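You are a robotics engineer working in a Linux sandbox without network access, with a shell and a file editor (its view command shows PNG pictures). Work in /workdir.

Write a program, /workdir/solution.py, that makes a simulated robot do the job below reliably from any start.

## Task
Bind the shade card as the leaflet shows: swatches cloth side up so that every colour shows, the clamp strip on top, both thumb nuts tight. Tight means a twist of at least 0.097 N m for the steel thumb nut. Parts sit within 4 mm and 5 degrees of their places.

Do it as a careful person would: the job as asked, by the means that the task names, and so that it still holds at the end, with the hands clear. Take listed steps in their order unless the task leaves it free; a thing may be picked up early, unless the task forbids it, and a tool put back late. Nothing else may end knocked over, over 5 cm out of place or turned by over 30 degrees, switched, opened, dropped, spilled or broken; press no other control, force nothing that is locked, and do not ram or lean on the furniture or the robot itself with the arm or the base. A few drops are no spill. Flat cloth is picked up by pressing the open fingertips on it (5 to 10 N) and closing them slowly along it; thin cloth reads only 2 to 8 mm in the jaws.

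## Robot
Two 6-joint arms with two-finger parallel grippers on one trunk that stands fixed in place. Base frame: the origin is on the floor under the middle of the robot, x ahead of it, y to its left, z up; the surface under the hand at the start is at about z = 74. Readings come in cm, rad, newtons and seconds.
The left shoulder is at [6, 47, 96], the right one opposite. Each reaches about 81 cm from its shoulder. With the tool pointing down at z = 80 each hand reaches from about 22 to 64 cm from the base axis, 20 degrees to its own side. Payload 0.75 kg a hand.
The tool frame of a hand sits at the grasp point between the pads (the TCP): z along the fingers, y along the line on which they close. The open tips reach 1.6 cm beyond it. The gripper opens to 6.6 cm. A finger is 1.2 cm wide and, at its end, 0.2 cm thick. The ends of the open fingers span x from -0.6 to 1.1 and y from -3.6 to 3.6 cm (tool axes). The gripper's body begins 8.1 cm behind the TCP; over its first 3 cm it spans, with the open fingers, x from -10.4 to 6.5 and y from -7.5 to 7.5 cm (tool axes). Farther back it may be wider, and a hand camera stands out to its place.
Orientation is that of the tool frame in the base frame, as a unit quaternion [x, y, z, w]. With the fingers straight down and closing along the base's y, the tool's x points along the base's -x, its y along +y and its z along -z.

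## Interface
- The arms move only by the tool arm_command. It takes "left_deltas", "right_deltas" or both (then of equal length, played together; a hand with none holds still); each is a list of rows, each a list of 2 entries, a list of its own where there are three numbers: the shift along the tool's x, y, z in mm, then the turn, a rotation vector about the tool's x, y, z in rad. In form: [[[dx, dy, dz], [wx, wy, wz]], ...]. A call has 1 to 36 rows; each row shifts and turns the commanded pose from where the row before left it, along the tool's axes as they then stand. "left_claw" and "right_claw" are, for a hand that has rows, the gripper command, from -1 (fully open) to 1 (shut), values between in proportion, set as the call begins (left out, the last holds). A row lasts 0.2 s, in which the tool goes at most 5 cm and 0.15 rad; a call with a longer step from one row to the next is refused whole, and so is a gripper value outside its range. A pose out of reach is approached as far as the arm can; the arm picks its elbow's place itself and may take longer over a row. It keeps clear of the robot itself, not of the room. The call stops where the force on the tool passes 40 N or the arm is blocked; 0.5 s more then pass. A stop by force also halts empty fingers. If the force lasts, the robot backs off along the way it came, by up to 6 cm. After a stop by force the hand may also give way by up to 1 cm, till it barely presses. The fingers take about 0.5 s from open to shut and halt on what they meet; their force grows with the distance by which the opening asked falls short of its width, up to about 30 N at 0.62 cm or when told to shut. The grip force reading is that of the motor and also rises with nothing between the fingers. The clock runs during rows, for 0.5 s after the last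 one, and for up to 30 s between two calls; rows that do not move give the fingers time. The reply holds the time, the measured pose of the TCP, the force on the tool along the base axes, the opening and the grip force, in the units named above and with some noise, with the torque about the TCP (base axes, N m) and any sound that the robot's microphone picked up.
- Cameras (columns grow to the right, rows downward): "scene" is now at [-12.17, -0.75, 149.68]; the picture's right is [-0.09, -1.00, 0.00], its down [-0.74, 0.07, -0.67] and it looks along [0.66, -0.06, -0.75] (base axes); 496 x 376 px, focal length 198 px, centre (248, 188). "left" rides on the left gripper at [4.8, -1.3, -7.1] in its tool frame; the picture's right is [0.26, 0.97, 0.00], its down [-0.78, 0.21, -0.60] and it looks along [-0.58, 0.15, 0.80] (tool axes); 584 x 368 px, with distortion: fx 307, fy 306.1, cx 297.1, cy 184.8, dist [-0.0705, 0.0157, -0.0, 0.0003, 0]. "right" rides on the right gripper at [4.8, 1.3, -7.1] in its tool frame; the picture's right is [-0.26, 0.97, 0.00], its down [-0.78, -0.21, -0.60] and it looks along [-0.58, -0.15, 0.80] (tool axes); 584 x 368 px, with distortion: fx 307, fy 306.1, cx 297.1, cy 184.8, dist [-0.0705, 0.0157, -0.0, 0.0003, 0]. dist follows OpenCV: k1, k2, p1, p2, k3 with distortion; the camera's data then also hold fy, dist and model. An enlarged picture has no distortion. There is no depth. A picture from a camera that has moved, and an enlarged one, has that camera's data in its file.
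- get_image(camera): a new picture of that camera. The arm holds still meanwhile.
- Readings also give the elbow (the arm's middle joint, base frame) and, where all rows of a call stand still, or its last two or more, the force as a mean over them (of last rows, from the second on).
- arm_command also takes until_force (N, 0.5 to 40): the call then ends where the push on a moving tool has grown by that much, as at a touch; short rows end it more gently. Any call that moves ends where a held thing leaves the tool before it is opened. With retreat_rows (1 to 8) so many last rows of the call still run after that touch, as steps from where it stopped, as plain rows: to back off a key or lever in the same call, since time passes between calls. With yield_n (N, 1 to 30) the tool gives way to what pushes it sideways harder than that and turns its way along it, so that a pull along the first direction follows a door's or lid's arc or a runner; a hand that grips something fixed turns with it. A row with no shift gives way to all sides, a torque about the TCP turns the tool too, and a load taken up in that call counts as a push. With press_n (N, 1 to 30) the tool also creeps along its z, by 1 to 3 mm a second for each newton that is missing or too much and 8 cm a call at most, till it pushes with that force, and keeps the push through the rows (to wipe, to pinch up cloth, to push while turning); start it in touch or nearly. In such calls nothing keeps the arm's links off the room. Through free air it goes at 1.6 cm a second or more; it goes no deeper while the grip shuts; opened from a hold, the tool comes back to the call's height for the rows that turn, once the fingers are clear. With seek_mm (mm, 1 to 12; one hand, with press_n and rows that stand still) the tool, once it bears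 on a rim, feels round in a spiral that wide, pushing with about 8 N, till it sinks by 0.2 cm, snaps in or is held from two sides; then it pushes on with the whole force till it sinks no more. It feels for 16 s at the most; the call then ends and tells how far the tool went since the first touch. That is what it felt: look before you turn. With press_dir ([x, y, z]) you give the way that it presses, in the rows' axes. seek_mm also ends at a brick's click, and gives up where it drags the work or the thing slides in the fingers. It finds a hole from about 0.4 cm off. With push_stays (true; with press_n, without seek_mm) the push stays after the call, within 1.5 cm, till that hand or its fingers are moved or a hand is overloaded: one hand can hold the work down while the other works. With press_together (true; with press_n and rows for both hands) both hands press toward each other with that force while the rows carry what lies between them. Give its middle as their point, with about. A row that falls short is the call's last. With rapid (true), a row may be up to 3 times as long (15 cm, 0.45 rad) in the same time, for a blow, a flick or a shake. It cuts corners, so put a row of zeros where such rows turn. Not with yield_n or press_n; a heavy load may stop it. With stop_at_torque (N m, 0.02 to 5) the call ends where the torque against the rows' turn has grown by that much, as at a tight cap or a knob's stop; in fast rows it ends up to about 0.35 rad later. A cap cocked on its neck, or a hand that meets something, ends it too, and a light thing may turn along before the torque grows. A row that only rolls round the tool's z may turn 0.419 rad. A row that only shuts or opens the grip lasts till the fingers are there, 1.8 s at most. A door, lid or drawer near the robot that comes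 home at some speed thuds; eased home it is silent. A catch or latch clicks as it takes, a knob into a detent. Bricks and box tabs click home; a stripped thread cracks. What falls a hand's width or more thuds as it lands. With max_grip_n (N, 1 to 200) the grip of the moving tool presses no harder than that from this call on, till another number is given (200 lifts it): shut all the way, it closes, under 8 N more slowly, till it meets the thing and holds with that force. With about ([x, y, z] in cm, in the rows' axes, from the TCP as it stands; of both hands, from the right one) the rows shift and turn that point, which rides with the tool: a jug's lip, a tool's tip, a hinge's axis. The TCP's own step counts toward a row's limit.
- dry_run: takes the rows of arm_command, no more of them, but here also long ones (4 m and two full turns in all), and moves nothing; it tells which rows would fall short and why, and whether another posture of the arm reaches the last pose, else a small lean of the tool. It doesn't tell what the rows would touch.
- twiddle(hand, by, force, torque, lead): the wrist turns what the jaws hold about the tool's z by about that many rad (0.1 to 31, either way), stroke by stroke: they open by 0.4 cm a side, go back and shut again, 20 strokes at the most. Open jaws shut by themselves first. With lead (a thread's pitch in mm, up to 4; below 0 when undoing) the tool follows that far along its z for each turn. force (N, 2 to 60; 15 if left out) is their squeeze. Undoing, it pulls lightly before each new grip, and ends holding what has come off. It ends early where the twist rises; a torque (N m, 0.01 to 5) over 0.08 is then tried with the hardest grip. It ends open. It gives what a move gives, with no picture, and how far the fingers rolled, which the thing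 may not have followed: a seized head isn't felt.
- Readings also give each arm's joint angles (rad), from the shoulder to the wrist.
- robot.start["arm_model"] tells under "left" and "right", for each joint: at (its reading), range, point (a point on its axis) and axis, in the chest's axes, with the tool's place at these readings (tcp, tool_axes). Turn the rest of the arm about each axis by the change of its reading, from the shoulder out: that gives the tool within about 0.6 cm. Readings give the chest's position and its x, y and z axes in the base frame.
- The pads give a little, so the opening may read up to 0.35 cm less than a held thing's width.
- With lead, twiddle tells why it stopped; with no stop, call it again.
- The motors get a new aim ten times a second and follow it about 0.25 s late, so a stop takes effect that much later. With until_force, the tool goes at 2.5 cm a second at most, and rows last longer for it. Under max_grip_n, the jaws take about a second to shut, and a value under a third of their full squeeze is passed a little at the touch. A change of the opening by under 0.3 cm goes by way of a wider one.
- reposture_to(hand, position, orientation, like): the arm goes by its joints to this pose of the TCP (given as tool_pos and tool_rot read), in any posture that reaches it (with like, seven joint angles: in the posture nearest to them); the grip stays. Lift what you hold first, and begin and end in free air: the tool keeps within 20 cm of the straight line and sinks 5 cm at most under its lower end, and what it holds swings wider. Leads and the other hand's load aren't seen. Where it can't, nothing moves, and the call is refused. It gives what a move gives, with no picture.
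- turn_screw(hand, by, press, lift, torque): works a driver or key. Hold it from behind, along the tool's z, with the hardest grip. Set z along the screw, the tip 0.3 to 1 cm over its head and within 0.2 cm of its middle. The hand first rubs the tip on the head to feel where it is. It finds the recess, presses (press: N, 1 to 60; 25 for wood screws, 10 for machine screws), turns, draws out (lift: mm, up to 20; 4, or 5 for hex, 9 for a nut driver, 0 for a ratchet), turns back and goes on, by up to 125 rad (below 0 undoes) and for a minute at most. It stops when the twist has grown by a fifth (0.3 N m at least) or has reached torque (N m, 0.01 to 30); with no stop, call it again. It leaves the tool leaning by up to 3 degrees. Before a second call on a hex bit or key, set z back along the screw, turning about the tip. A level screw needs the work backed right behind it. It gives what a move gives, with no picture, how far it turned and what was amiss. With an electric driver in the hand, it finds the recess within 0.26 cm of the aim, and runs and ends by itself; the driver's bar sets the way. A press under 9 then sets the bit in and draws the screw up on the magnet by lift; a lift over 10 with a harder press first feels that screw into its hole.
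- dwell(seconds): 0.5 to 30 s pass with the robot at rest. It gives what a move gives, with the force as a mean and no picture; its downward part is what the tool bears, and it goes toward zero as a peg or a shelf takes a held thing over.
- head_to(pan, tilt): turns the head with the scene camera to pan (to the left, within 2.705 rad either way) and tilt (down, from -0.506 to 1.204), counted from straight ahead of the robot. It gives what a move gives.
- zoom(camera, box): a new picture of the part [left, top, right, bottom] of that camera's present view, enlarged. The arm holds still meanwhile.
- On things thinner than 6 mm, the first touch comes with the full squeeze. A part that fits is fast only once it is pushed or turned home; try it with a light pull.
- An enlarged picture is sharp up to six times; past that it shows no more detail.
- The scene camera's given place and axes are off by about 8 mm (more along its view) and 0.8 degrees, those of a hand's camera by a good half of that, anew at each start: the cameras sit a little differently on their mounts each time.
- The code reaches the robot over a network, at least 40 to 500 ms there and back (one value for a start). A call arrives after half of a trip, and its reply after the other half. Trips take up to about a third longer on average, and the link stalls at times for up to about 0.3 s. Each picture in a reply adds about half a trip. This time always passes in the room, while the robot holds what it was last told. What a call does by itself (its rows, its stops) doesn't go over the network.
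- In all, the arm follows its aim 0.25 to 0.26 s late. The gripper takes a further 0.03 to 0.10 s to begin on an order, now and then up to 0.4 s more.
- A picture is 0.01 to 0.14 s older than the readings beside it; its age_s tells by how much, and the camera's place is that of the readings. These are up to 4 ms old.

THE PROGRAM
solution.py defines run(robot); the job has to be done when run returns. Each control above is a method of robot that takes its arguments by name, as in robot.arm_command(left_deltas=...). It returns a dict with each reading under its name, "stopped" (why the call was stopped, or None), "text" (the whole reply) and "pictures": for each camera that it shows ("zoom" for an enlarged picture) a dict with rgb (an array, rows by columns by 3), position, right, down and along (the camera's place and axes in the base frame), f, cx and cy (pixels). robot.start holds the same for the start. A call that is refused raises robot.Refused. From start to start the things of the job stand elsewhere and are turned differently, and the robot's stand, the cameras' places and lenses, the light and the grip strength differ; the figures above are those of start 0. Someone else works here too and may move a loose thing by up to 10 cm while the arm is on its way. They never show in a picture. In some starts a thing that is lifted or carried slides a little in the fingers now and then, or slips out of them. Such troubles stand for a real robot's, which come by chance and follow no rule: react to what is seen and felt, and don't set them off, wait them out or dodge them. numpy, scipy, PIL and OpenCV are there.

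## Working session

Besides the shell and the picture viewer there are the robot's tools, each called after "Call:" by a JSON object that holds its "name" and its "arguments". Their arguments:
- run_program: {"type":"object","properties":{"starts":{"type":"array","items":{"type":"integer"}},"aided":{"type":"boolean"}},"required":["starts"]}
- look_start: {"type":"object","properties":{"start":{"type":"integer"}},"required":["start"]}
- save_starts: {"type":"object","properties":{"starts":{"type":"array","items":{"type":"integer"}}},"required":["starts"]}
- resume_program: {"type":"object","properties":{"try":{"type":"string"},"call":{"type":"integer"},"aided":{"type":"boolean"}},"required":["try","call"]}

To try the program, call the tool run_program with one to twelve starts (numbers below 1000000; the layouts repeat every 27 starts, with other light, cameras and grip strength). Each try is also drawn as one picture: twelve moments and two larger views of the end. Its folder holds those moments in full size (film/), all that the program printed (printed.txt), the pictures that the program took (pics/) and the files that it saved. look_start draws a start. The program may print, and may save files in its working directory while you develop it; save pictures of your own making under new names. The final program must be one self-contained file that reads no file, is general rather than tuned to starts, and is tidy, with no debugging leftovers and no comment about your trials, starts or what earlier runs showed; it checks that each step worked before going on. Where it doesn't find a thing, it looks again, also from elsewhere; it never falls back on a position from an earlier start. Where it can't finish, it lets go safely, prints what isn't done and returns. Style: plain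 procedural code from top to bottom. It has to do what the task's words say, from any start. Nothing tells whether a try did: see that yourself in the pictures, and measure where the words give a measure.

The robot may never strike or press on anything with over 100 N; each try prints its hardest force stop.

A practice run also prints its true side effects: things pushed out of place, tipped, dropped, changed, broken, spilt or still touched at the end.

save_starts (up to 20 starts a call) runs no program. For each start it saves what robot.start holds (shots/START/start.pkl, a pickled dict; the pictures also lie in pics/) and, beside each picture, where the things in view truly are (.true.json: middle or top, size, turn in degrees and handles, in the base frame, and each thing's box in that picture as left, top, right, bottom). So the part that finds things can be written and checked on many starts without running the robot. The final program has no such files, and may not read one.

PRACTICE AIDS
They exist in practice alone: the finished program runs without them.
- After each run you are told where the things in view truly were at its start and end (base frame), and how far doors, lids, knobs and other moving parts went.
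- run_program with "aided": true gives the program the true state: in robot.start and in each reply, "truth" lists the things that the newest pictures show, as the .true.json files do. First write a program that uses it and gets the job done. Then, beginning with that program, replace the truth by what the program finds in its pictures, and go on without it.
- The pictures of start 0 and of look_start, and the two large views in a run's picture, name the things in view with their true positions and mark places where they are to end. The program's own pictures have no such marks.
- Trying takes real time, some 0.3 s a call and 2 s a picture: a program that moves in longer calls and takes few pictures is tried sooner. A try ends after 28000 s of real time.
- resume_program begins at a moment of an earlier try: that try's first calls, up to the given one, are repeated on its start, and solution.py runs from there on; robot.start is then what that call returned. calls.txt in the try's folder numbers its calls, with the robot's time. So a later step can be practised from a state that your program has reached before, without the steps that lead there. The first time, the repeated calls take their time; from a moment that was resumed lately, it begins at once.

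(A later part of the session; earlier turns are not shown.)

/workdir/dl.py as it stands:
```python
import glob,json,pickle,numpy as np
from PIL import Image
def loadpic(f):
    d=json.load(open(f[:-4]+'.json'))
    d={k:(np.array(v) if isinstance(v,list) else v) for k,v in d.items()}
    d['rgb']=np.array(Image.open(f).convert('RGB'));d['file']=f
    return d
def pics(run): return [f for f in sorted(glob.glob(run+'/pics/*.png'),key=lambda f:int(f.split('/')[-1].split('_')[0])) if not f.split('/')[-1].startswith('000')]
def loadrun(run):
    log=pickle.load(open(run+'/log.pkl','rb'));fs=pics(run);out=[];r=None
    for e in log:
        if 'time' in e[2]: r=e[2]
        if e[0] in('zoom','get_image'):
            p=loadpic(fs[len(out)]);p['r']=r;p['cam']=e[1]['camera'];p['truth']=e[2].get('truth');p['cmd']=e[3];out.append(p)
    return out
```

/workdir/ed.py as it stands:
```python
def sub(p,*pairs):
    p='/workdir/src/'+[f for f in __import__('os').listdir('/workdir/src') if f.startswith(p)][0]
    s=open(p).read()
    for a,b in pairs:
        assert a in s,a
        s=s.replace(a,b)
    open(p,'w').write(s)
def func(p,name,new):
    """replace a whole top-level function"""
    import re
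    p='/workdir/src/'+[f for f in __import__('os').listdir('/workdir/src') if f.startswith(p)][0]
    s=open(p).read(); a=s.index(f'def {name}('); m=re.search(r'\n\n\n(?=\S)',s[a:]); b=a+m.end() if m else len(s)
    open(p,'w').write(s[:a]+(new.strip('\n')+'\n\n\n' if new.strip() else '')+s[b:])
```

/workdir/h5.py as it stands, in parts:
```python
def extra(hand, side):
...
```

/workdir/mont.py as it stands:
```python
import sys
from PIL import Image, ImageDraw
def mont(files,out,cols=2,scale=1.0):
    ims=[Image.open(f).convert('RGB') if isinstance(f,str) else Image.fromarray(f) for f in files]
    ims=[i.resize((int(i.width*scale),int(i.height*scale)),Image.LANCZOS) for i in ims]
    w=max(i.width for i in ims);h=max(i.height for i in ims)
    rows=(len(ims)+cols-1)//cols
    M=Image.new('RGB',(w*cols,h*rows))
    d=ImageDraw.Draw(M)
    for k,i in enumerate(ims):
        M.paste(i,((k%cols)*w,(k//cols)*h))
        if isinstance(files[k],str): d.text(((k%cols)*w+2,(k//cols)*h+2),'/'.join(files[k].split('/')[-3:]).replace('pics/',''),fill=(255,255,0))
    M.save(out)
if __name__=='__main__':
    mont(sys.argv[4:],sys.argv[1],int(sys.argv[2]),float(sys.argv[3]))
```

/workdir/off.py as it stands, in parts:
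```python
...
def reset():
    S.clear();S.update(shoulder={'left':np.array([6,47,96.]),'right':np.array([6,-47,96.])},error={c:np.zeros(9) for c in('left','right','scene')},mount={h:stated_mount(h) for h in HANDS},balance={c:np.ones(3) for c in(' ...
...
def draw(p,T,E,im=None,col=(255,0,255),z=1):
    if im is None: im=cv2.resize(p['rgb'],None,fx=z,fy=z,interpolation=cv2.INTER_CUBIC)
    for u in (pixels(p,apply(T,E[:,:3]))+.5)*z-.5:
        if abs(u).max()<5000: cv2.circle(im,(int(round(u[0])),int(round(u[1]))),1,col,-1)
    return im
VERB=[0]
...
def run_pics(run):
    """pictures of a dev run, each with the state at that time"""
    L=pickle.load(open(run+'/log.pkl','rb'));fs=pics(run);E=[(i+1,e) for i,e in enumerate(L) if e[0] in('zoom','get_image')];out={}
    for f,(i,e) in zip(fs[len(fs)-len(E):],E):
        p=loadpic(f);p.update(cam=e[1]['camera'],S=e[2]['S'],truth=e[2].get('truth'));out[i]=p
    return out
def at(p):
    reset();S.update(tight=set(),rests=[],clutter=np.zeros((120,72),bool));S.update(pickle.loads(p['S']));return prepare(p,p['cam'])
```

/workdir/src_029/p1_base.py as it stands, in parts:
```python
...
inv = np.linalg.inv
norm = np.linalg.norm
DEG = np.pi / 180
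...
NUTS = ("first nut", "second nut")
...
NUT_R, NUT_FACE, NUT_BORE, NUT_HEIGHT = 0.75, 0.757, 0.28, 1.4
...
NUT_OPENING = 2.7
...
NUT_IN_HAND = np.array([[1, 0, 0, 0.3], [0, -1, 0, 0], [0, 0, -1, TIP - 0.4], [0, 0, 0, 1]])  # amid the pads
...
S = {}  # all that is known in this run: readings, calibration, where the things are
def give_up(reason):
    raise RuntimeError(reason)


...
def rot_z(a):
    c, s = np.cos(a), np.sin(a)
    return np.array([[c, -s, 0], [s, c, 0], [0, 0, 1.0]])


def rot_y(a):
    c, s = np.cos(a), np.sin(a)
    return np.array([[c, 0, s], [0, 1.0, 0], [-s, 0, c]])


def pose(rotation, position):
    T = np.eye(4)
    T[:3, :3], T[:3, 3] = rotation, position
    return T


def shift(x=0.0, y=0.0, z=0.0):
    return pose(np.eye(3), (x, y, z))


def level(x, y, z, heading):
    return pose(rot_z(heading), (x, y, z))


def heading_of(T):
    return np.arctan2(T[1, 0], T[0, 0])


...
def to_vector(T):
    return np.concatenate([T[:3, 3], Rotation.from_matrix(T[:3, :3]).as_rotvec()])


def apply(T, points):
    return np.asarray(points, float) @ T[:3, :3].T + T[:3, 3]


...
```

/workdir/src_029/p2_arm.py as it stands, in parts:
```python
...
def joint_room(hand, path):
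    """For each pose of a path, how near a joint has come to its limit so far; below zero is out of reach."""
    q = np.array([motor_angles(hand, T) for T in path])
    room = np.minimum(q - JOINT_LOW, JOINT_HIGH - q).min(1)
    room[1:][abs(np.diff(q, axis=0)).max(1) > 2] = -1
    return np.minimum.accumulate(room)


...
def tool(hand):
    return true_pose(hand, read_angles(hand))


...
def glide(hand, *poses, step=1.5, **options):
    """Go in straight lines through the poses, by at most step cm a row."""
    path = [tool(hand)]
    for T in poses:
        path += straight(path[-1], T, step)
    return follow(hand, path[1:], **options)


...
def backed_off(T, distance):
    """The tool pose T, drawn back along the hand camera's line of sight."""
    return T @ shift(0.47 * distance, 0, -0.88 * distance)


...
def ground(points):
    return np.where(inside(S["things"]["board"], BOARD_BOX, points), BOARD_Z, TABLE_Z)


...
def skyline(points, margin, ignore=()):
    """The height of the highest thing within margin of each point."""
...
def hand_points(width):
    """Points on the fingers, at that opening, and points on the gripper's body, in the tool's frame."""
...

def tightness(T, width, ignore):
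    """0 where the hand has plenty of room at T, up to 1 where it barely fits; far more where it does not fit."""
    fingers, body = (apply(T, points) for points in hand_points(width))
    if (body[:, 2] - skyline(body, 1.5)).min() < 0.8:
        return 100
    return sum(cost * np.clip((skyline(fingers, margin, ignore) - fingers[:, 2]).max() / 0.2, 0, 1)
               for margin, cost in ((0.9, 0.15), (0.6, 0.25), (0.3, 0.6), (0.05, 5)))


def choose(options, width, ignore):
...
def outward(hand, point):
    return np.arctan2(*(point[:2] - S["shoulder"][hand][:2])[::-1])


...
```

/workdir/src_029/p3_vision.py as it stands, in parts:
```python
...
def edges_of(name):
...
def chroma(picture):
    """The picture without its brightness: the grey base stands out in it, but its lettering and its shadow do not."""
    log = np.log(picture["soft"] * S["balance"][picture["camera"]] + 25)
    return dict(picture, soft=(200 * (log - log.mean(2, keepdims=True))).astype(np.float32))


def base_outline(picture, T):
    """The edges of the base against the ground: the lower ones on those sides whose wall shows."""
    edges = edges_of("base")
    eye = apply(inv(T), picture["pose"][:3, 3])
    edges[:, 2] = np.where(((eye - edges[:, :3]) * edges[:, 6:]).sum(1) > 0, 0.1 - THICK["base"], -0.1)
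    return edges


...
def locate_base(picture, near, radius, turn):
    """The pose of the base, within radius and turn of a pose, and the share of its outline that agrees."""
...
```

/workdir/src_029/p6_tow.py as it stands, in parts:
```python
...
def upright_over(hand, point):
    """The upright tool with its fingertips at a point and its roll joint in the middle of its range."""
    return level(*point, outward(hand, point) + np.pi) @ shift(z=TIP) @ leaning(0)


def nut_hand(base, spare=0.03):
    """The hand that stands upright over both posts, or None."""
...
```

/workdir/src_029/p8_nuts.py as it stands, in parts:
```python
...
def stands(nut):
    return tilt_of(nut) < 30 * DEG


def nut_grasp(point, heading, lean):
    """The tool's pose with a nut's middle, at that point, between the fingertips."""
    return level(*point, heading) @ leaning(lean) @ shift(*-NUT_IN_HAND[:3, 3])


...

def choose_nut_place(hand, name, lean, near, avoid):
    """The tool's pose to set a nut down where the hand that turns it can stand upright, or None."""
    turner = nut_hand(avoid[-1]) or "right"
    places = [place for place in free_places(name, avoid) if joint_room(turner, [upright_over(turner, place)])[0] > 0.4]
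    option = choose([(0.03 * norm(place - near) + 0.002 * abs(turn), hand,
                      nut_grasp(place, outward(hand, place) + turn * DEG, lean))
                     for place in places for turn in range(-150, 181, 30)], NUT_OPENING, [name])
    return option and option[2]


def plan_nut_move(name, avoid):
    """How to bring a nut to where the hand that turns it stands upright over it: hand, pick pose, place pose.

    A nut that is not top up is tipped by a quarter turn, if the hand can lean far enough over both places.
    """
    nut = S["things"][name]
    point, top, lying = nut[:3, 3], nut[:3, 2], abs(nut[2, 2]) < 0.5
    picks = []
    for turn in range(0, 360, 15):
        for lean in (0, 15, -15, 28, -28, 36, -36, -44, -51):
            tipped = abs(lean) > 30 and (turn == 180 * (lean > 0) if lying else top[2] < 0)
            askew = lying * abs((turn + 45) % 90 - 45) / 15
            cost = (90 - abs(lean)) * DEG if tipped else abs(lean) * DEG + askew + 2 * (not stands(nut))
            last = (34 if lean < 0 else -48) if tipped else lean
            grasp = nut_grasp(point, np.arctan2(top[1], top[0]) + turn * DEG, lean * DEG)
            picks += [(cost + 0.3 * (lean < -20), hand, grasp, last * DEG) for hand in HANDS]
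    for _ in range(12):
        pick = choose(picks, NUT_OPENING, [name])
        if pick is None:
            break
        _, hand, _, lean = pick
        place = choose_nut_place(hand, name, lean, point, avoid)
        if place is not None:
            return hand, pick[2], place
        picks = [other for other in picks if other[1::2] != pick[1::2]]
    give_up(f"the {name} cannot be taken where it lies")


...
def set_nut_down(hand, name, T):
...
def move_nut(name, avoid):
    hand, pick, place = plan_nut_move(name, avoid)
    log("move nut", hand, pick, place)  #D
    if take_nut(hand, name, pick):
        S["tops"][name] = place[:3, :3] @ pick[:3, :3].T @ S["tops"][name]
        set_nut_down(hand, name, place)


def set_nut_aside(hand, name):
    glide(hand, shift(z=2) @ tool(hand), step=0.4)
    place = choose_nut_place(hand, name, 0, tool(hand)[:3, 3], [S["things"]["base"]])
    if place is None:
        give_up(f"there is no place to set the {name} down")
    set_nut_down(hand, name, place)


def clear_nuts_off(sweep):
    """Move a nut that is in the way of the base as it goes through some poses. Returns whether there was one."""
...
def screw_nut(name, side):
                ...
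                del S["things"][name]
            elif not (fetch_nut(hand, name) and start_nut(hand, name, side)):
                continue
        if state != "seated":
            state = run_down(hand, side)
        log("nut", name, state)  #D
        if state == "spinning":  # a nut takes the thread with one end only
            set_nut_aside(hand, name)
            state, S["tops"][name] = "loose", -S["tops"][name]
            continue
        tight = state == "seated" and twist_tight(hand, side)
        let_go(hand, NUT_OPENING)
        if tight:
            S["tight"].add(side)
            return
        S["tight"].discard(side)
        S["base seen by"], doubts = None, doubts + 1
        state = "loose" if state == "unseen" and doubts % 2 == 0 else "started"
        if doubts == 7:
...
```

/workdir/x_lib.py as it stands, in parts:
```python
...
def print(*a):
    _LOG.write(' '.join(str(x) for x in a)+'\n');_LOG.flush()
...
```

View /workdir/m.png

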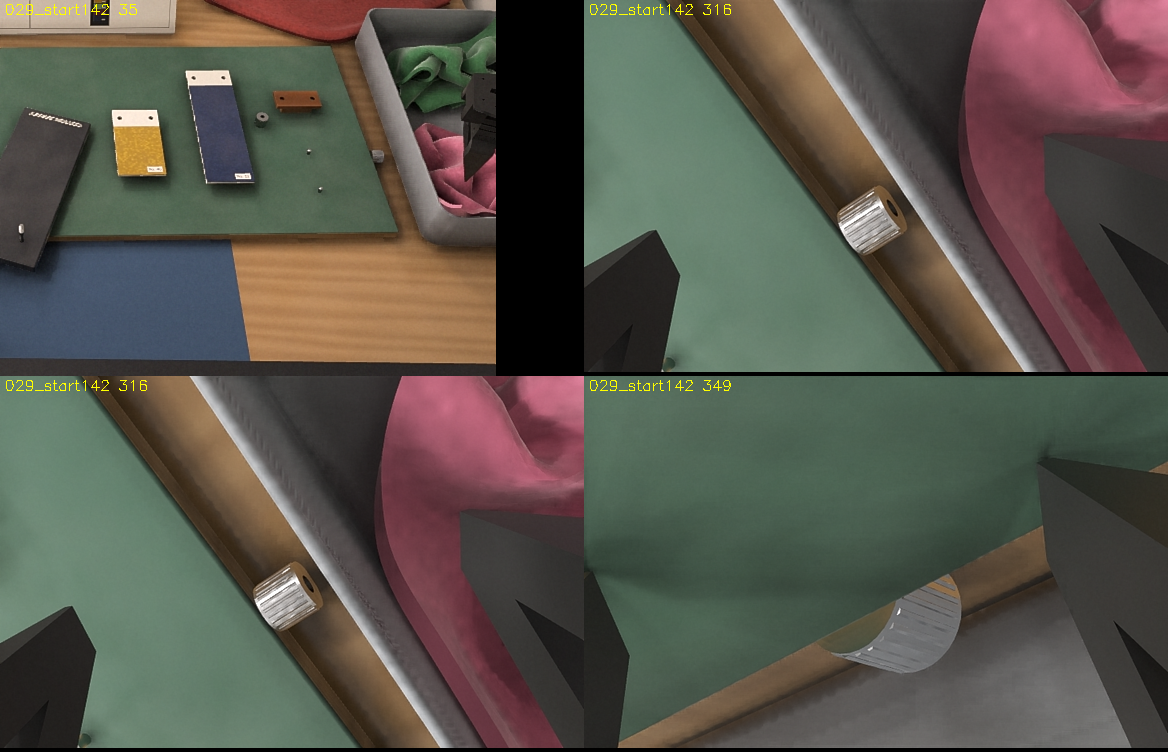

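```bash
cd /workdir && cat t2.py | head -40; python - <<'E'
from off import *
import json
P=run_pics('runs/029_start142');print([ {k:t[k] for k in t if k in('name','centre','size','foot_top_z','yaw')} for t in P[35]['truth']+P[316]['truth'] if 'basket' in t['name']])
st=pickle.load(open('runs/029_start142/state_cal.pkl','rb'))[0]
for j in range(12,24):print(j-60,''.join('#' if c else '.' for c in st['clutter'][j]))
print(st['things']['board'][:3,3])
E
```

```text
from off import *
import json
def log(*a): pass
SW={'blue':(55,-22),'red':(55,17.5),'green':(53,37.5),'yellow':(52,-11.5),'grey':(51,27.5),'strip':(59,-33)}
def layout(s):
    reset();th={}
    for c in ['scene','left','right']:
        for t in json.load(open(f'shots/{s}/pics/000_{c}.true.json'))['things']: th[(t['name'],tuple(t['centre']))]=t
    S['base seen by']=None;S.update(things={},rests=[],clutter=np.zeros((120,72),bool));S['clutter'][:17,18:56]=1;k=0
    for t in th.values():
        n=t['name'].split()[-1];h=(t.get('yaw',0)+90)*DEG
        if n=='board':
            B=S['things']['board']=level(*t['centre'],h)
            for m in SW:S['things'][m]=B@shift(SW[m][0]-55+LENGTH[m]/2-1.4,SW[m][1]-3,1.2+THICK[m])
        if n=='base':S['things']['base']=level(*t['centre'][:2],76.2,h)@shift(8.5)@from_vector([0,0,0,t['tilt']*DEG,0,0])
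        if n=='nut':S['things'][NUTS[k]]=shift(*t['centre']);k+=1
if __name__=='__main__':
  ims=[]
  for s in (0,2,3,26):
    layout(s);S['missed']=[];S['things']['base'][2,3]=76.4;t0=time.time();im=np.full((260,300,3),255,np.uint8)
    px=lambda P:np.c_[150-P[:,1]*4,300-P[:,0]*4].round().astype(np.int32)
    for T,b in obstacles():cv2.polylines(im,[px(apply(T,corners(b)))],True,(0,0,0),1)
    o=f'{s}:'
    for it in range(8):
        B=S['things']['base']
        if workable(B):break
        pu,sw,op=plan_base_move(B)
        if op is None:o+=' NONE';break
        o+=f' {"PUSH"*int(pu)}{op[1]} c{op[0]:.1f} n{len(op[4])}'
        for T in op[4][::4]+op[4][-1:]:cv2.polylines(im,[px(apply(T,corners(box_of('base'))))],True,[(255,0,0),(0,160,0),(0,0,255)][it%3],1)
        cv2.polylines(im,[px(np.array([T[:3,3] for T in op[4]]))],False,(255,0,255),2)
        B=op[4][-1-4*pu];S['things']['base']=level(*B[:2,3],75.2 if overhang([B]).max()<0 else 76.4,heading_of(B))
    cv2.putText(im,str(s),(5,20),0,.7,(0,0,0));ims.append(im);print(o,B[:2,3],round(heading_of(B)/DEG),f't{time.time()-t0:.1f}')
  mont(ims,"m.png",4,1.6)
[{'name': 'towel basket', 'centre': [54.5, -53.6, 77.0], 'size': [19.4, 36.0, 6.0], 'yaw': -90.0, 'foot_top_z': [74.0, 80.0]}, {'name': 'towel basket', 'centre': [54.5, -53.6, 77.0], 'size': [19.4, 36.0, 6.0], 'yaw': -90.0, 'foot_top_z': [74.0, 80.0]}]
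-48 #####................##############################################.....
-47 #####................##############################################.....
-46 #####................#############################################......
-45 #####................#############################################......
-44 #####......................#######################################......
-43 .......................................................###########......
-42 .......................................................###########......
-41 .......................................................###########......
-40 .......................................................###########......
-39 ........................................................##########......
-38 ........................................................##########......
-37 ........................................................##########......
[52.92  3.43 75.2 ]
```

```bash
cd /workdir && cat > e.py <<'E'
from ed import *
func('p2','tightness','''
def tightness(T, width, ignore):
    """0 where the hand has plenty of room at T, up to 1 where it barely fits, and far more the deeper it strikes."""
    fingers, body = (apply(T, points) for points in hand_points(width))
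    if (body[:, 2] - skyline(body, 1.5)).min() < 0.8:
        return 100
    depths = np.array([skyline(fingers, margin, ignore) - fingers[:, 2] for margin in (0.9, 0.6, 0.3, 0.05)])
    return (depths.max(1) / 0.2).clip(0, 1) @ (0.15, 0.25, 0.6, 4) + 0.4 * (depths[-1] > 0.2).sum()
''')
func('p2','choose','''
def choose(options, width, ignore, extra=lambda T: 0):
    """The best of some options (cost, hand, tool pose, ...) that the arm can reach and that has room, or None.

    A pose costs more for each time that the hand has missed its hold there. The option comes with its whole cost.
    """
    best = None
    for cost, hand, T, *rest in sorted(options, key=lambda option: option[0]):
        limit = best[0] if best else 20
        if cost >= limit:
            break
        room = joint_room(hand, [shift(z=5) @ T, T @ shift(z=-3.5), T])[-1]
        if room > 0:
            cost += sum(norm(to_vector(inv(T) @ missed) * (1, 1, 1, 4, 4, 4)) < 1.5 for missed in S["missed"]) * 0.7
            cost += max(0.12 - room, 0) + extra(T)
            cost += cost < limit and tightness(T, width, ignore)
            best = (cost, hand, T, *rest) if cost < limit else best
    return best
''')
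func('p8','choose_nut_place','''
def nut_picks(nut):
    """Ways to take a nut: cost, hand, tool pose, and the lean with which it is to be set down again.

    A nut that is not top up is tipped by a quarter turn on the way; any other way to take it costs 2 or more.
    """
    top, lying, picks = nut[:3, 2], abs(nut[2, 2]) < 0.5, []
    for turn in range(0, 360, 15):
        for lean in (0, 8, -8, 15, -15, 28, -28, 36, -36, -44, -51):
            tipped = abs(lean) > 30 and (turn == 180 * (lean > 0) if lying else top[2] < 0)
            askew = lying * abs((turn + 45) % 90 - 45) / 15
            cost = (90 - abs(lean)) * DEG if tipped else abs(lean) * DEG + askew + 2 * (not stands(nut))
            last = (34 if lean < 0 else -48) if tipped else lean
            grasp = nut_grasp(nut[:3, 3], np.arctan2(top[1], top[0]) + turn * DEG, lean * DEG)
            picks += [(cost + 0.3 * (lean < -20) + abs(aside), hand, grasp @ shift(aside), last * DEG)
                      for hand in HANDS for aside in (0, -0.25, 0.25) if abs(lean) < 10 or not aside]
    return picks


def choose_nut_place(hand, name, lean, nut, pick, avoid):
    """The option for setting down a nut that was taken with the tool at pick, or None.

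    It costs 4 or more where the nut cannot be tipped further, or where the hand that turns it cannot stand upright.
    """
    turner = nut_hand(avoid[-1]) or "right"

    def detour(T):
        placed = T @ inv(pick) @ nut
        if stands(placed):
            return 4 * (joint_room(turner, [upright_over(turner, placed[:3, 3])])[0] < 0.4)
        return 4 * (choose([way for way in nut_picks(placed) if way[0] < 1.15], NUT_OPENING + 3, [name]) is None)

    return choose([(0.03 * norm(place - nut[:3, 3]) + 0.002 * abs(turn), hand,
                    nut_grasp(place, outward(hand, place) + turn * DEG, lean))
                   for place in free_places(name, avoid) for turn in range(-150, 181, 30)], NUT_OPENING, [name], detour)
''')
func('p8','plan_nut_move','''
def plan_nut_move(name, avoid):
    """The next step in getting a nut top up under the hand that turns it: hand, pick pose, place pose."""
    nut = S["things"][name]
    picks, best = nut_picks(nut), (np.inf,)
    while True:
        pick = choose(picks, NUT_OPENING, [name], lambda T: tightness(backed_off(T, 4), NUT_OPENING + 1.5, [name]))
        if pick is None or pick[0] >= best[0]:
            break
        cost, hand, T, lean = pick
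        place = choose_nut_place(hand, name, lean, nut, T, avoid)
        if place:
            best = min(best, (cost + 1.2 * (place[0] >= 4), hand, T, place[2]), key=lambda plan: plan[0])
        picks = [other for other in picks if other[1::2] != pick[1::2]]
    return best[1:] or give_up(f"the {name} cannot be taken where it lies")
''')
func('p8','set_nut_aside','''
def set_nut_aside(hand, name):
    glide(hand, shift(z=2) @ tool(hand), step=0.4)
    nut = tool(hand) @ NUT_IN_HAND @ pose(rot_y(np.pi * (S["tops"][name][2] < 0)), (0, 0, 0))
    place = choose_nut_place(hand, name, 0, nut, tool(hand), [S["things"]["base"]])
    if place is None:
        give_up(f"there is no place to set the {name} down")
    set_nut_down(hand, name, place[2])
''')
sub('p8',('''            set_nut_aside(hand, name)
            state, S["tops"][name] = "loose", -S["tops"][name]
''','''            state, S["tops"][name] = "loose", -S["tops"][name]
            set_nut_aside(hand, name)
'''))
E
python e.py; cat > t20.py <<'E'
from off import *
import multiprocessing as mp
def load(run):
    st=pickle.load(open(f'runs/{run}/state_cards.pkl','rb'))[0];reset();S.update(st);S['missed']=[]
    for n in NUTS:S['things'].pop(n,None)
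def lie(x,y,h):
    p=np.array([x,y,75.]);return level(x,y,ground(p)+NUT_R,h)@pose(rot_y(np.pi/2),(0,0,0))
def stand(x,y,up):
    p=np.array([x,y,75.]);return pose(rot_y(0 if up else np.pi),(x,y,ground(p)+.7))
def sim(nut):
    name=NUTS[0];hand=nut_hand(S['things']['base']);o=f'{hand[0]} {nut[:2,3]} top{nut[:3,2].round(1)}:';t=time.process_time()
    for i in range(7):
        S['things'][name]=nut;away=outward(hand,nut[:3,3])
        up=stands(nut) and choose([(0.001*abs(turn),hand,nut_grasp(nut[:3,3],away+np.pi+turn*DEG,0)) for turn in range(-150,151,15)],NUT_OPENING,[name])
        if up:return o+f' OK c{up[0]:.1f} t{time.process_time()-t:.0f}'
        try:h,pk,pl=plan_nut_move(name,[S['things']['base']])
        except RuntimeError:return o+' GIVEUP'
        a=pl@inv(pk)@nut;off=(inv(pk)@nut)[0,3]-.3
        o+=f' {h[0]}[h{heading_of(pk)/DEG:.0f} l{np.arcsin(pk[2,0])/DEG:.0f}{" off" if abs(off)>.1 else ""} T{tightness(pk,NUT_OPENING,[name]):.1f}]>{a[0,3]:.0f},{a[1,3]:.0f}'
        nut=lie(*a[:2,3]+.3,np.arctan2(a[1,2],a[0,2])+.05) if abs(a[2,2])<.6 else stand(*a[:2,3]+.2,a[2,2]>0)
    return o+' LOOP'
def one(a):
    run,k=a;load(run)
    if k==-1:return sim(lie(50.5,-41.45,-np.pi/2))
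    if k==-2:return sim(stand(29.3,-17.9,0))
    if k==-3:return sim(lie(29.1,-18.2,83*DEG))
    rng=np.random.default_rng(k)
    while 1:
        p=np.array([rng.uniform(26,69),rng.uniform(-42,40),75]);
        if skyline(p,.8)-skyline(p,-.8)<.1 and skyline(p,0)<ground(p)+.1:break
    return sim([stand(*p[:2],1),stand(*p[:2],0),lie(*p[:2],rng.uniform(0,6.3)),lie(*p[:2],rng.uniform(0,6.3))][k%4])
if __name__=='__main__':
    a,b=map(int,sys.argv[1:])
    with mp.Pool() as p:
        for r in p.imap(one,[(run,k) for k in range(a,b) for run in('029_start142','029_start140')]):print(r)
E
time python t20.py -3 12
```

```text
l [ 29.1 -18.2] top[0.1 1.  0. ]: l[h83 l-44 T0.0]>43,12 OK c0.0 t1
r [ 29.1 -18.2] top[0.1 1.  0. ]: r[h83 l0 T0.0]>31,-22 r[h17 l-36 T0.0]>31,-20 OK c0.0 t1
l [ 29.3 -17.9] top[ 0.  0. -1.]: r[h90 l36 T0.0]>29,-20 r[h82 l36 T0.0]>43,12 OK c0.0 t1
r [ 29.3 -17.9] top[ 0.  0. -1.]: r[h0 l-44 T0.0]>31,-26 r[h72 l-36 T0.0]>33,-22 OK c0.0 t2
l [ 50.5  -41.45] top[ 0. -1.  0.]: r[h90 l-15 T5.4]>51,-36 r[h-14 l36 T0.0]>43,12 OK c0.0 t3
r [ 50.5  -41.45] top[ 0. -1.  0.]: r[h-90 l0 T0.0]>53,-36 r[h76 l-36 T0.1]>53,-36 OK c0.0 t0
l [ 27.76 -40.64] top[0. 0. 1.]: r[h90 l-36 T0.0]>43,12 OK c0.0 t5
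r [ 27.76 -40.64] top[0. 0. 1.]: OK c0.0 t0
l [32.2  35.79] top[ 0.  0. -1.]: l[h-105 l-44 T0.0]>31,36 l[h69 l0 T0.0]>31,36 l[h-51 l-44 T0.0]>39,36 OK c0.0 t1
r [32.2  35.79] top[ 0.  0. -1.]: l[h75 l36 T0.0]>31,36 l[h99 l0 T0.0]>31,36 l[h-51 l-44 T0.0]>41,-10 OK c0.0 t1
l [ 61.01 -34.46] top[-0.8 -0.6  0. ]: r[h-143 l0 T0.4]>53,-36 r[h76 l0 T0.0]>53,-36 r[h76 l0 T0.0]>53,-36 r[h76 l0 T0.0]>53,-36 r[h76 l0 T0.0]>53,-36 r[h76 l0 T0.0]>53,-36 r[h76 l0 T0.0]>53,-36 LOOP
r [ 61.01 -34.46] top[-0.8 -0.6  0. ]: r[h-143 l0 T0.0]>53,-36 r[h76 l-36 T0.1]>53,-36 OK c0.0 t0
l [ 29.68 -22.58] top[-0.9 -0.5  0. ]: r[h-150 l0 T0.0]>29,-22 r[h80 l0 T0.0]>29,-22 r[h80 l0 T0.0]>29,-22 r[h80 l0 T0.0]>29,-22 r[h80 l0 T0.0]>29,-22 r[h80 l0 T0.0]>29,-22 r[h80 l0 T0.0]>29,-22 LOOP
r [ 29.68 -22.58] top[-0.9 -0.5  0. ]: r[h-150 l0 T0.0]>31,-22 r[h17 l-36 T0.0]>31,-20 OK c0.0 t0
l [66.55 -0.07] top[0. 0. 1.]: GIVEUP
r [66.55 -0.07] top[0. 0. 1.]: GIVEUP
l [60.62 24.25] top[ 0.  0. -1.]: l[h105 l-51 T0.0]>55,24 l[h68 l36 T0.0]>41,28 OK c0.0 t1
r [60.62 24.25] top[ 0.  0. -1.]: l[h90 l-44 T0.0]>43,26 l[h-56 l-36 T0.4]>41,-10 OK c0.0 t1
l [ 41.87 -11.29] top[ 1.  -0.1  0. ]: r[h-4 l0 T0.0]>41,-14 r[h-14 l0 T0.0]>41,-14 r[h-14 l0 T0.0]>41,-14 r[h-14 l0 T0.0]>41,-14 r[h-14 l0 T0.0]>41,-14 r[h-14 l0 T0.0]>41,-14 r[h-14 l0 T0.0]>41,-14 LOOP
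r [ 41.87 -11.29] top[ 1.  -0.1  0. ]: r[h-4 l0 T0.0]>41,-10 l[h-101 l36 T0.0]>41,-10 OK c0.0 t0
l [52.88 31.57] top[0.2 1.  0. ]: l[h81 l-44 T0.0]>41,32 OK c0.0 t0
r [52.88 31.57] top[0.2 1.  0. ]: l[h81 l-44 T0.0]>41,-10 OK c0.0 t0
l [40.06 38.96] top[0. 0. 1.]: OK c0.0 t0
r [40.06 38.96] top[0. 0. 1.]: l[h30 l28 T0.0]>41,-10 OK c0.0 t3
l [ 63.42 -18.48] top[ 0.  0. -1.]: r[h-135 l-36 T0.2]>51,-28 r[h146 l36 T0.0]>43,12 OK c0.0 t1
r [ 63.42 -18.48] top[ 0.  0. -1.]: r[h-120 l-44 T0.0]>51,-30 r[h143 l36 T0.0]>51,-30 OK c0.0 t1
l [ 67.11 -24.97] top[ 0.5 -0.9  0. ]: r[h29 l15 T0.0]>53,-28 r[h-95 l0 T0.0]>51,-28 r[h146 l36 T0.0]>43,12 OK c0.0 t1
r [ 67.11 -24.97] top[ 0.5 -0.9  0. ]: r[h29 l15 T0.0]>55,-28 r[h-96 l-44 T0.0]>53,-28 OK c0.0 t0
l [ 51.86 -39.65] top[ 0.9 -0.4  0. ]: r[h65 l0 T0.0]>51,-36 r[h-14 l36 T0.0]>43,12 OK c0.0 t1
r [ 51.86 -39.65] top[ 0.9 -0.4  0. ]: r[h-25 l0 T0.0]>53,-36 r[h76 l-36 T0.1]>53,-36 OK c0.0 t0
real	0m19.662s
user	0m37.556s
sys	0m0.217s
```

```bash
cd /workdir && cat > e.py <<'E'
from ed import *
sub('p8',('+ 2 * (not stands(nut))','+ 3 * (not stands(nut))'),('costs 2 or more','costs 3 or more'),
('for aside in (0, -0.25, 0.25) if abs(lean) < 10 or not aside','for aside in (0, -0.35, 0.35) if abs(lean) < 20 or not aside'),
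('''        return 4 * (choose([way for way in nut_picks(placed) if way[0] < 1.15], NUT_OPENING + 3, [name]) is None)
''','''        onward = choose([way for way in nut_picks(placed) if way[0] < 1.15], NUT_OPENING + 3, [name])
        return 4 if onward is None else 2 * onward[0] - 2
'''),
('''        set_nut_down(hand, name, place)


def set_nut_aside''','''        set_nut_down(hand, name, place)
        S["missed"].append(place)  # should the nut need moving again, another place is to be tried


def set_nut_aside'''))
E
python e.py; sed -i 's/return 4 if onward is None else 2 \* onward\[0\] - 2/return 4 * (onward is None or onward[0] > 1.15)/' src/p8_nuts.py; time python t20.py -3 60 > t20.txt; head -6 t20.txt; grep -c OK t20.txt; grep -v OK t20.txt; grep 'T[1-9]\|t[1-9][0-9]' t20.txt; awk -F'>' '{print NF-1}' t20.txt | sort | uniq -c
```

```text
l [ 29.1 -18.2] top[0.1 1.  0. ]: l[h83 l-44 T0.0]>43,12 OK c0.0 t1
r [ 29.1 -18.2] top[0.1 1.  0. ]: r[h83 l0 T0.0]>31,-22 r[h17 l-36 T0.0]>31,-20 OK c0.0 t1
l [ 29.3 -17.9] top[ 0.  0. -1.]: r[h90 l36 T0.0]>29,-20 r[h82 l36 T0.0]>43,12 OK c0.0 t1
r [ 29.3 -17.9] top[ 0.  0. -1.]: r[h0 l-44 T0.0]>31,-26 r[h72 l-36 T0.0]>33,-22 OK c0.0 t2
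l [ 50.5  -41.45] top[ 0. -1.  0.]: r[h90 l-15 off T0.4]>52,-36 r[h-14 l36 T0.0]>43,12 OK c0.0 t1
r [ 50.5  -41.45] top[ 0. -1.  0.]: r[h-90 l0 T0.0]>43,-30 r[h57 l-44 T0.0]>43,-30 OK c0.0 t1
122
l [66.55 -0.07] top[0. 0. 1.]: GIVEUP
r [66.55 -0.07] top[0. 0. 1.]: GIVEUP
r [ 62.34 -28.8 ] top[ 0.  0. -1.]: r[h-90 l-51 T0.0]>53,-30 r[h-67 l0 T0.0]>53,-30 r[h-67 l0 T0.0]>53,-30 r[h-67 l0 T0.0]>53,-30 r[h-67 l0 T0.0]>53,-30 r[h-67 l0 T0.0]>53,-30 r[h-67 l0 T0.0]>53,-30 LOOP
r [ 54.71 -31.46] top[ 0.9 -0.4  0. ]: r[h-26 l0 T0.0]>53,-30 r[h-67 l0 T0.0]>53,-30 r[h-67 l0 T0.0]>53,-30 r[h-67 l0 T0.0]>53,-30 r[h-67 l0 T0.0]>53,-30 r[h-67 l0 T0.0]>53,-30 r[h-67 l0 T0.0]>53,-30 LOOP
r [36.14 -6.81] top[0.8 0.5 0. ]: r[h33 l0 off T1.0]>41,-6 l[h-98 l36 T0.0]>41,-10 OK c0.0 t2
     13 0
     36 1
     51 2
     21 3
      3 4
      2 7
real	1m38.167s
user	3m6.460s
sys	0m0.507s
```

```bash
cd /workdir && cat > e.py <<'E'
from ed import *
sub('p8',('''        onward = choose([way for way in nut_picks(placed) if way[0] < 1.15], NUT_OPENING + 3, [name])
        return 4 * (onward is None or onward[0] > 1.15)
''','''        for turn in (-8 * DEG, 8 * DEG):
            ways = nut_picks(pose(rot_z(turn) @ placed[:3, :3], placed[:3, 3]))
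            onward = choose_nut_pick(name, [way for way in ways if way[0] < 1.3])
            if onward is None or onward[0] > 1.3:
                return 4
        return 0
'''),
('''choose(picks, NUT_OPENING, [name], lambda T: tightness(backed_off(T, 4), NUT_OPENING + 1.5, [name]))''','choose_nut_pick(name, picks)'),
('''def choose_nut_place(''','''def choose_nut_pick(name, picks):
    """The best way to take a nut, where there also has to be room for the last look at it."""
    return choose(picks, NUT_OPENING, [name], lambda T: tightness(backed_off(T, 4), NUT_OPENING + 1.5, [name]))


def choose_nut_place('''))
E
python e.py; time python t20.py -3 100 > t20.txt; head -6 t20.txt; grep -c OK t20.txt; grep -v OK t20.txt; grep 'T[1-9]\|t[1-9][0-9]' t20.txt; awk -F'>' '{print NF-1}' t20.txt | sort | uniq -c;  awk '/nut first nut seated/{f=1} f' runs/029_start148/log.txt | grep -v 'standing' | sed -n '14,200p' | cut -c1-140 | awk '/twist/{printf "%s/%s ",$4,$5;next}{print}'
```

```text
l [ 29.1 -18.2] top[0.1 1.  0. ]: l[h83 l-44 T0.0]>43,12 OK c0.0 t1
r [ 29.1 -18.2] top[0.1 1.  0. ]: r[h83 l0 T0.0]>31,-20 r[h20 l-36 T0.0]>31,-20 OK c0.0 t1
l [ 29.3 -17.9] top[ 0.  0. -1.]: r[h90 l36 T0.0]>33,-20 r[h-73 l-44 T0.0]>33,-20 r[h0 l-36 T0.0]>43,12 OK c0.0 t7
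r [ 29.3 -17.9] top[ 0.  0. -1.]: r[h0 l-44 T0.0]>31,-24 r[h105 l-36 T0.0]>33,-22 OK c0.0 t4
l [ 50.5  -41.45] top[ 0. -1.  0.]: r[h90 l-15 off T0.4]>52,-36 r[h-14 l36 T0.0]>43,12 OK c0.0 t1
r [ 50.5  -41.45] top[ 0. -1.  0.]: r[h-90 l0 T0.0]>53,-36 r[h106 l-44 T0.0]>53,-36 OK c0.0 t0
199
l [66.55 -0.07] top[0. 0. 1.]: GIVEUP
r [66.55 -0.07] top[0. 0. 1.]: GIVEUP
l [66.57  0.91] top[0. 0. 1.]: GIVEUP
r [66.57  0.91] top[0. 0. 1.]: GIVEUP
l [64.46  0.7 ] top[-0.4 -0.9  0. ]: GIVEUP
r [64.46  0.7 ] top[-0.4 -0.9  0. ]: GIVEUP
r [68.38  2.54] top[ 0.  0. -1.]: GIVEUP
r [36.14 -6.81] top[0.8 0.5 0. ]: r[h33 l0 off T1.0]>41,-6 l[h-98 l36 T0.0]>41,-10 OK c0.0 t2
l [68.9  28.09] top[0.2 1.  0. ]: l[h-176 l-36 T6.6]>55,28 l[h117 l-44 T0.0]>41,28 OK c0.0 t1
     26 0
     65 1
     95 2
     20 3
[340 799s] gripped nut 0.55 [-0.03  0.23  0.01] 0.29 [(78.5, -103.0, 6), (78.0, 158.0, 0)]
[343 803s] gripped nut 0.98 [-0.07 -0.16  0.3 ] 0.10 [(78.5, -102.0, 0), (78.0, 158.0, 0)]
[348 818s] STOP arm_command stopped in row 22 (right hand): the torque grew by the amount asked; the commanded pose is now the measured one
[348 818s] nut second nut seated
[351 822s] gripped nut 1.00 [-0.05 -0.4   0.25] 0.12 [(78.4, 79.0, 0), (78.0, 157.0, 0)]
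[362 846s] base candidate [28.07  6.65 75.13] h100.5 t0.0 True 0.58 [ 0.12  0.09 -0.01 -0.   -0.02 -0.11]
[362 846s] base candidate [28.35  6.69 75.65] h101.1 t4.9 True 0.45 [ 0.13  0.37 -0.01 -0.01 -0.01 -0.01]
[362 846s] see_base left 0.54
[362 846s] base [28.07  6.65 75.13] h100.4 t0.0 err [ 0.21  0.73 -0.07 -0.01 -0.03  0.44]
[365 859s] gripped nut 0.94 [-0.05 -0.26  0.37] 0.10 [(78.4, 72.0, 0), (78.0, 158.0, 0)]
[368 872s] STOP arm_command stopped in row 23 (right hand): the torque grew by the amount asked; the commanded pose is now the measured one
[368 872s] nut second nut seated
[371 876s] gripped nut 0.97 [-0.07 -0.2   0.35] 0.07 [(78.4, -105.0, 0), (78.0, 158.0, 0)]
[383 903s] base candidate [27.98  6.74 75.13] h100.9 t0.0 True 0.57 [ 0.13  0.09 -0.01 -0.   -0.02 -0.13]
[383 903s] base candidate [28.27  6.77 75.65] h101.5 t4.8 True 0.44 [ 0.13  0.38 -0.01 -0.01 -0.01 -0.02]
[383 903s] see_base left 0.53
[383 903s] base [27.98  6.74 75.13] h100.8 t0.0 err [ 0.29  0.7  -0.07 -0.01 -0.03  0.81]
[386 916s] gripped nut 0.94 [-0.06 -0.27  0.34] 0.07 [(78.4, -110.0, 0), (78.0, 158.0, 0)]
[394 939s] gripped nut 0.97 [ 0.11 -0.06  0.26] 0.08 [(78.3, -78.0, 0), (78.0, 158.0, 0)]
[403 964s] gripped nut 0.94 [ 0.02 -0.04  0.2 ] 0.13 [(78.2, -33.0, 0), (78.0, 158.0, 0)]
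[412 991s] gripped nut 0.92 [-0.04 -0.    0.14] 0.11 [(78.2, 11.0, 0), (78.0, 158.0, 0)]
[420 1016s] gripped nut 0.94 [ 0.16 -0.01  0.05] 0.15 [(78.1, 56.0, 0), (78.0, 158.0, 0)]
[423 1026s] STOP arm_command stopped in row 15 (right hand): the torque grew by the amount asked; the commanded pose is now the measured one
[423 1026s] nut second nut seated
[426 1029s] gripped nut 0.98 [ 0.1  -0.05  0.05] 0.14 [(78.1, -45.0, 0), (78.0, 158.0, 0)]
0.04/1.37 0.04/1.37 0.02/1.37 -0.01/1.37 0.05/1.37 0.03/1.37 0.05/1.37 [440 1046s] gripped nut 0.95 [0.04 0.06 0.04] 0.07 [(78.1, -63.0, 0), (78.0, 158.0, 0)]
0.04/1.37 0.06/1.37 0.04/1.37 0.05/1.37 0.05/1.37 0.04/1.37 0.06/1.37 [454 1061s] gripped nut 1.00 [-0.04  0.24  0.04] 0.07 [(78.1, -80.0, 0), (78.0, 158.0, 0)]
0.03/1.37 0.02/1.37 0.02/1.37 0.02/1.37 0.04/1.37 0.03/1.37 0.00/1.37 [468 1077s] gripped nut 0.98 [-0.06  0.42  0.05] 0.10 [(78.1, -98.0, 0), (78.0, 158.0, 0)]
0.01/1.37 0.01/1.37 0.07/1.37 0.04/1.37 0.03/1.37 0.05/1.37 0.02/1.37 [482 1093s] gripped nut 0.98 [-0.09  0.45  0.05] 0.05 [(78.1, -120.0, 0), (78.0, 158.0, 0)]
0.08/1.34 0.03/1.34 0.07/1.34 0.06/1.32 0.07/1.32 0.07/1.29 0.03/1.29 [493 1104s] gripped nut 0.98 [-0.04  0.44  0.04] 0.09 [(78.0, -149.0, 0), (78.0, 158.0, 0)]
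0.01/1.29 0.03/1.29 0.02/1.29 -0.01/1.29 0.06/1.29 0.05/1.29 0.02/1.29 [511 1134s] base candidate [27.84  7.34 75.14] h101.0 t0.0 True 0.56 [ 0.16  0.03 -0.01 -0.   -0.01 -0.03]
[511 1134s] see_base left 0.52
[511 1134s] base [27.84  7.34 75.14] h101.0 t0.0 err [ 0.21  0.61 -0.06 -0.01 -0.02 -0.03]
[514 1148s] gripped nut 0.95 [-0.11  0.   -0.37] 0.08 [(78.0, -167.0, 0), (78.0, 159.0, 0)]
[520 1165s] STOP arm_command stopped in row 4 (left hand): the torque grew by the amount asked; the commanded pose is now the measured one
[520 1165s] nut second nut seated
[523 1170s] gripped nut 0.95 [ 0.04  0.24 -0.44] 0.16 [(78.0, -105.0, 0), (78.0, 158.0, 0)]
[533 1186s] base candidate [28.04  7.13 75.15] h100.1 t0.0 False 0.94 [-0.48  0.03 -0.01  0.01 -0.    0.  ]
[533 1186s] base candidate [28.    7.06 75.59] h99.9 t4.8 False 0.56 [-0.49 -0.02 -0.    0.   -0.    0.06]
[533 1186s] see_base left -0.14
[533 1186s] base [28.04  7.13 75.15] h100.1 t0.0 err [-0.21  0.73 -0.05  0.01 -0.01  0.06]
[538 1198s] find_base 0.56 172.06 111.81
[538 1198s] base [28.64  7.7  75.2 ] h99.5 t0.0 err [ 0.24  0.04 -0.    0.    0.   -0.5 ]
[540 1203s] base candidate [28.01  7.61 75.15] h100.2 t0.0 True 0.53 [ 0.13  0.09 -0.01 -0.   -0.02  0.04]
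[540 1203s] see_base left 0.49
[540 1203s] base [28.01  7.61 75.15] h100.3 t0.0 err [ 0.26  0.68 -0.05 -0.01 -0.03  0.28]
[543 1216s] gripped nut 0.98 [-0.14 -0.01 -0.44] 0.13 [(78.0, -105.0, 0), (78.0, 158.0, 0)]
[547 1224s] STOP arm_command stopped in row 4 (left hand): the torque grew by the amount asked; the commanded pose is now the measured one
[547 1224s] nut second nut seated
[550 1226s] gripped nut 0.98 [-0.1   0.1  -0.42] 0.15 [(78.0, -118.0, 0), (78.0, 158.0, 0)]
0.04/1.37 0.05/1.34 0.00/1.34 0.02/1.32 -0.02/1.29 0.03/1.29 0.08/1.29 [564 1242s] gripped nut 0.97 [ 0.01  0.16 -0.44] 0.15 [(78.0, -119.0, 0), (78.0, 158.0, 0)]
0.13/1.29 0.27/1.29 0.20/1.32 [573 1255s] nut first nut seated
[577 1260s] gripped nut 0.95 [-0.03  0.23 -0.44] 0.12 [(78.0, -119.0, 0), (78.0, 158.0, 0)]
0.07/1.32 0.11/1.32 0.17/1.29 0.21/1.29 [587 1282s] real 2209.27 cpu 17.84
real	1m59.034s
user	3m54.956s
sys	0m0.706s
```

```bash
cd /workdir && cat > t21.py <<'E'
from off import *
P=run_pics('runs/029_start148');ims=[];VERB[0]=1
for n in (362,533):
    p=at(P[n]);T,a=locate_base(p,S['things']['base'],5,24*DEG)
    im=draw(p,T,base_outline(p,T));draw(p,T@shift(z=2),edges_of('strip'),im,(0,255,0));ims.append(im)
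    ims.append((chroma(p)['soft']*1.5+128).clip(0,255).astype(np.uint8))
mont(ims,'m.png',2,1)
E
python t21.py; grep -h 'see_base' runs/02[689]_*/log.txt | awk '{print $5}' | sort -n | head -30 | tr '\n' ' '
```

```text
base candidate [28.07  6.65 75.13] h101 t0 True 0.59 [ 0.12  0.08 -0.01 -0.   -0.02 -0.09]
base candidate [28.35  6.69 75.65] h101 t5 True 0.45 [ 0.13  0.37 -0.01 -0.01 -0.01 -0.04]
base candidate [28.03  7.14 75.15] h100 t0 False 0.94 [-0.49  0.03 -0.01  0.01 -0.    0.02]
base candidate [28.01  7.04 75.6 ] h100 t5 False 0.56 [-0.47 -0.02 -0.    0.   -0.    0.05]
-0.14 -0.10 0.47 0.48 0.49 0.50 0.52 0.53 0.53 0.54 0.54 0.63 0.63 0.63 0.67 0.68 0.70 0.71 0.71 0.72 0.72 0.73 0.74 0.74 0.75 0.75 0.76 0.78 0.78 0.79 
```

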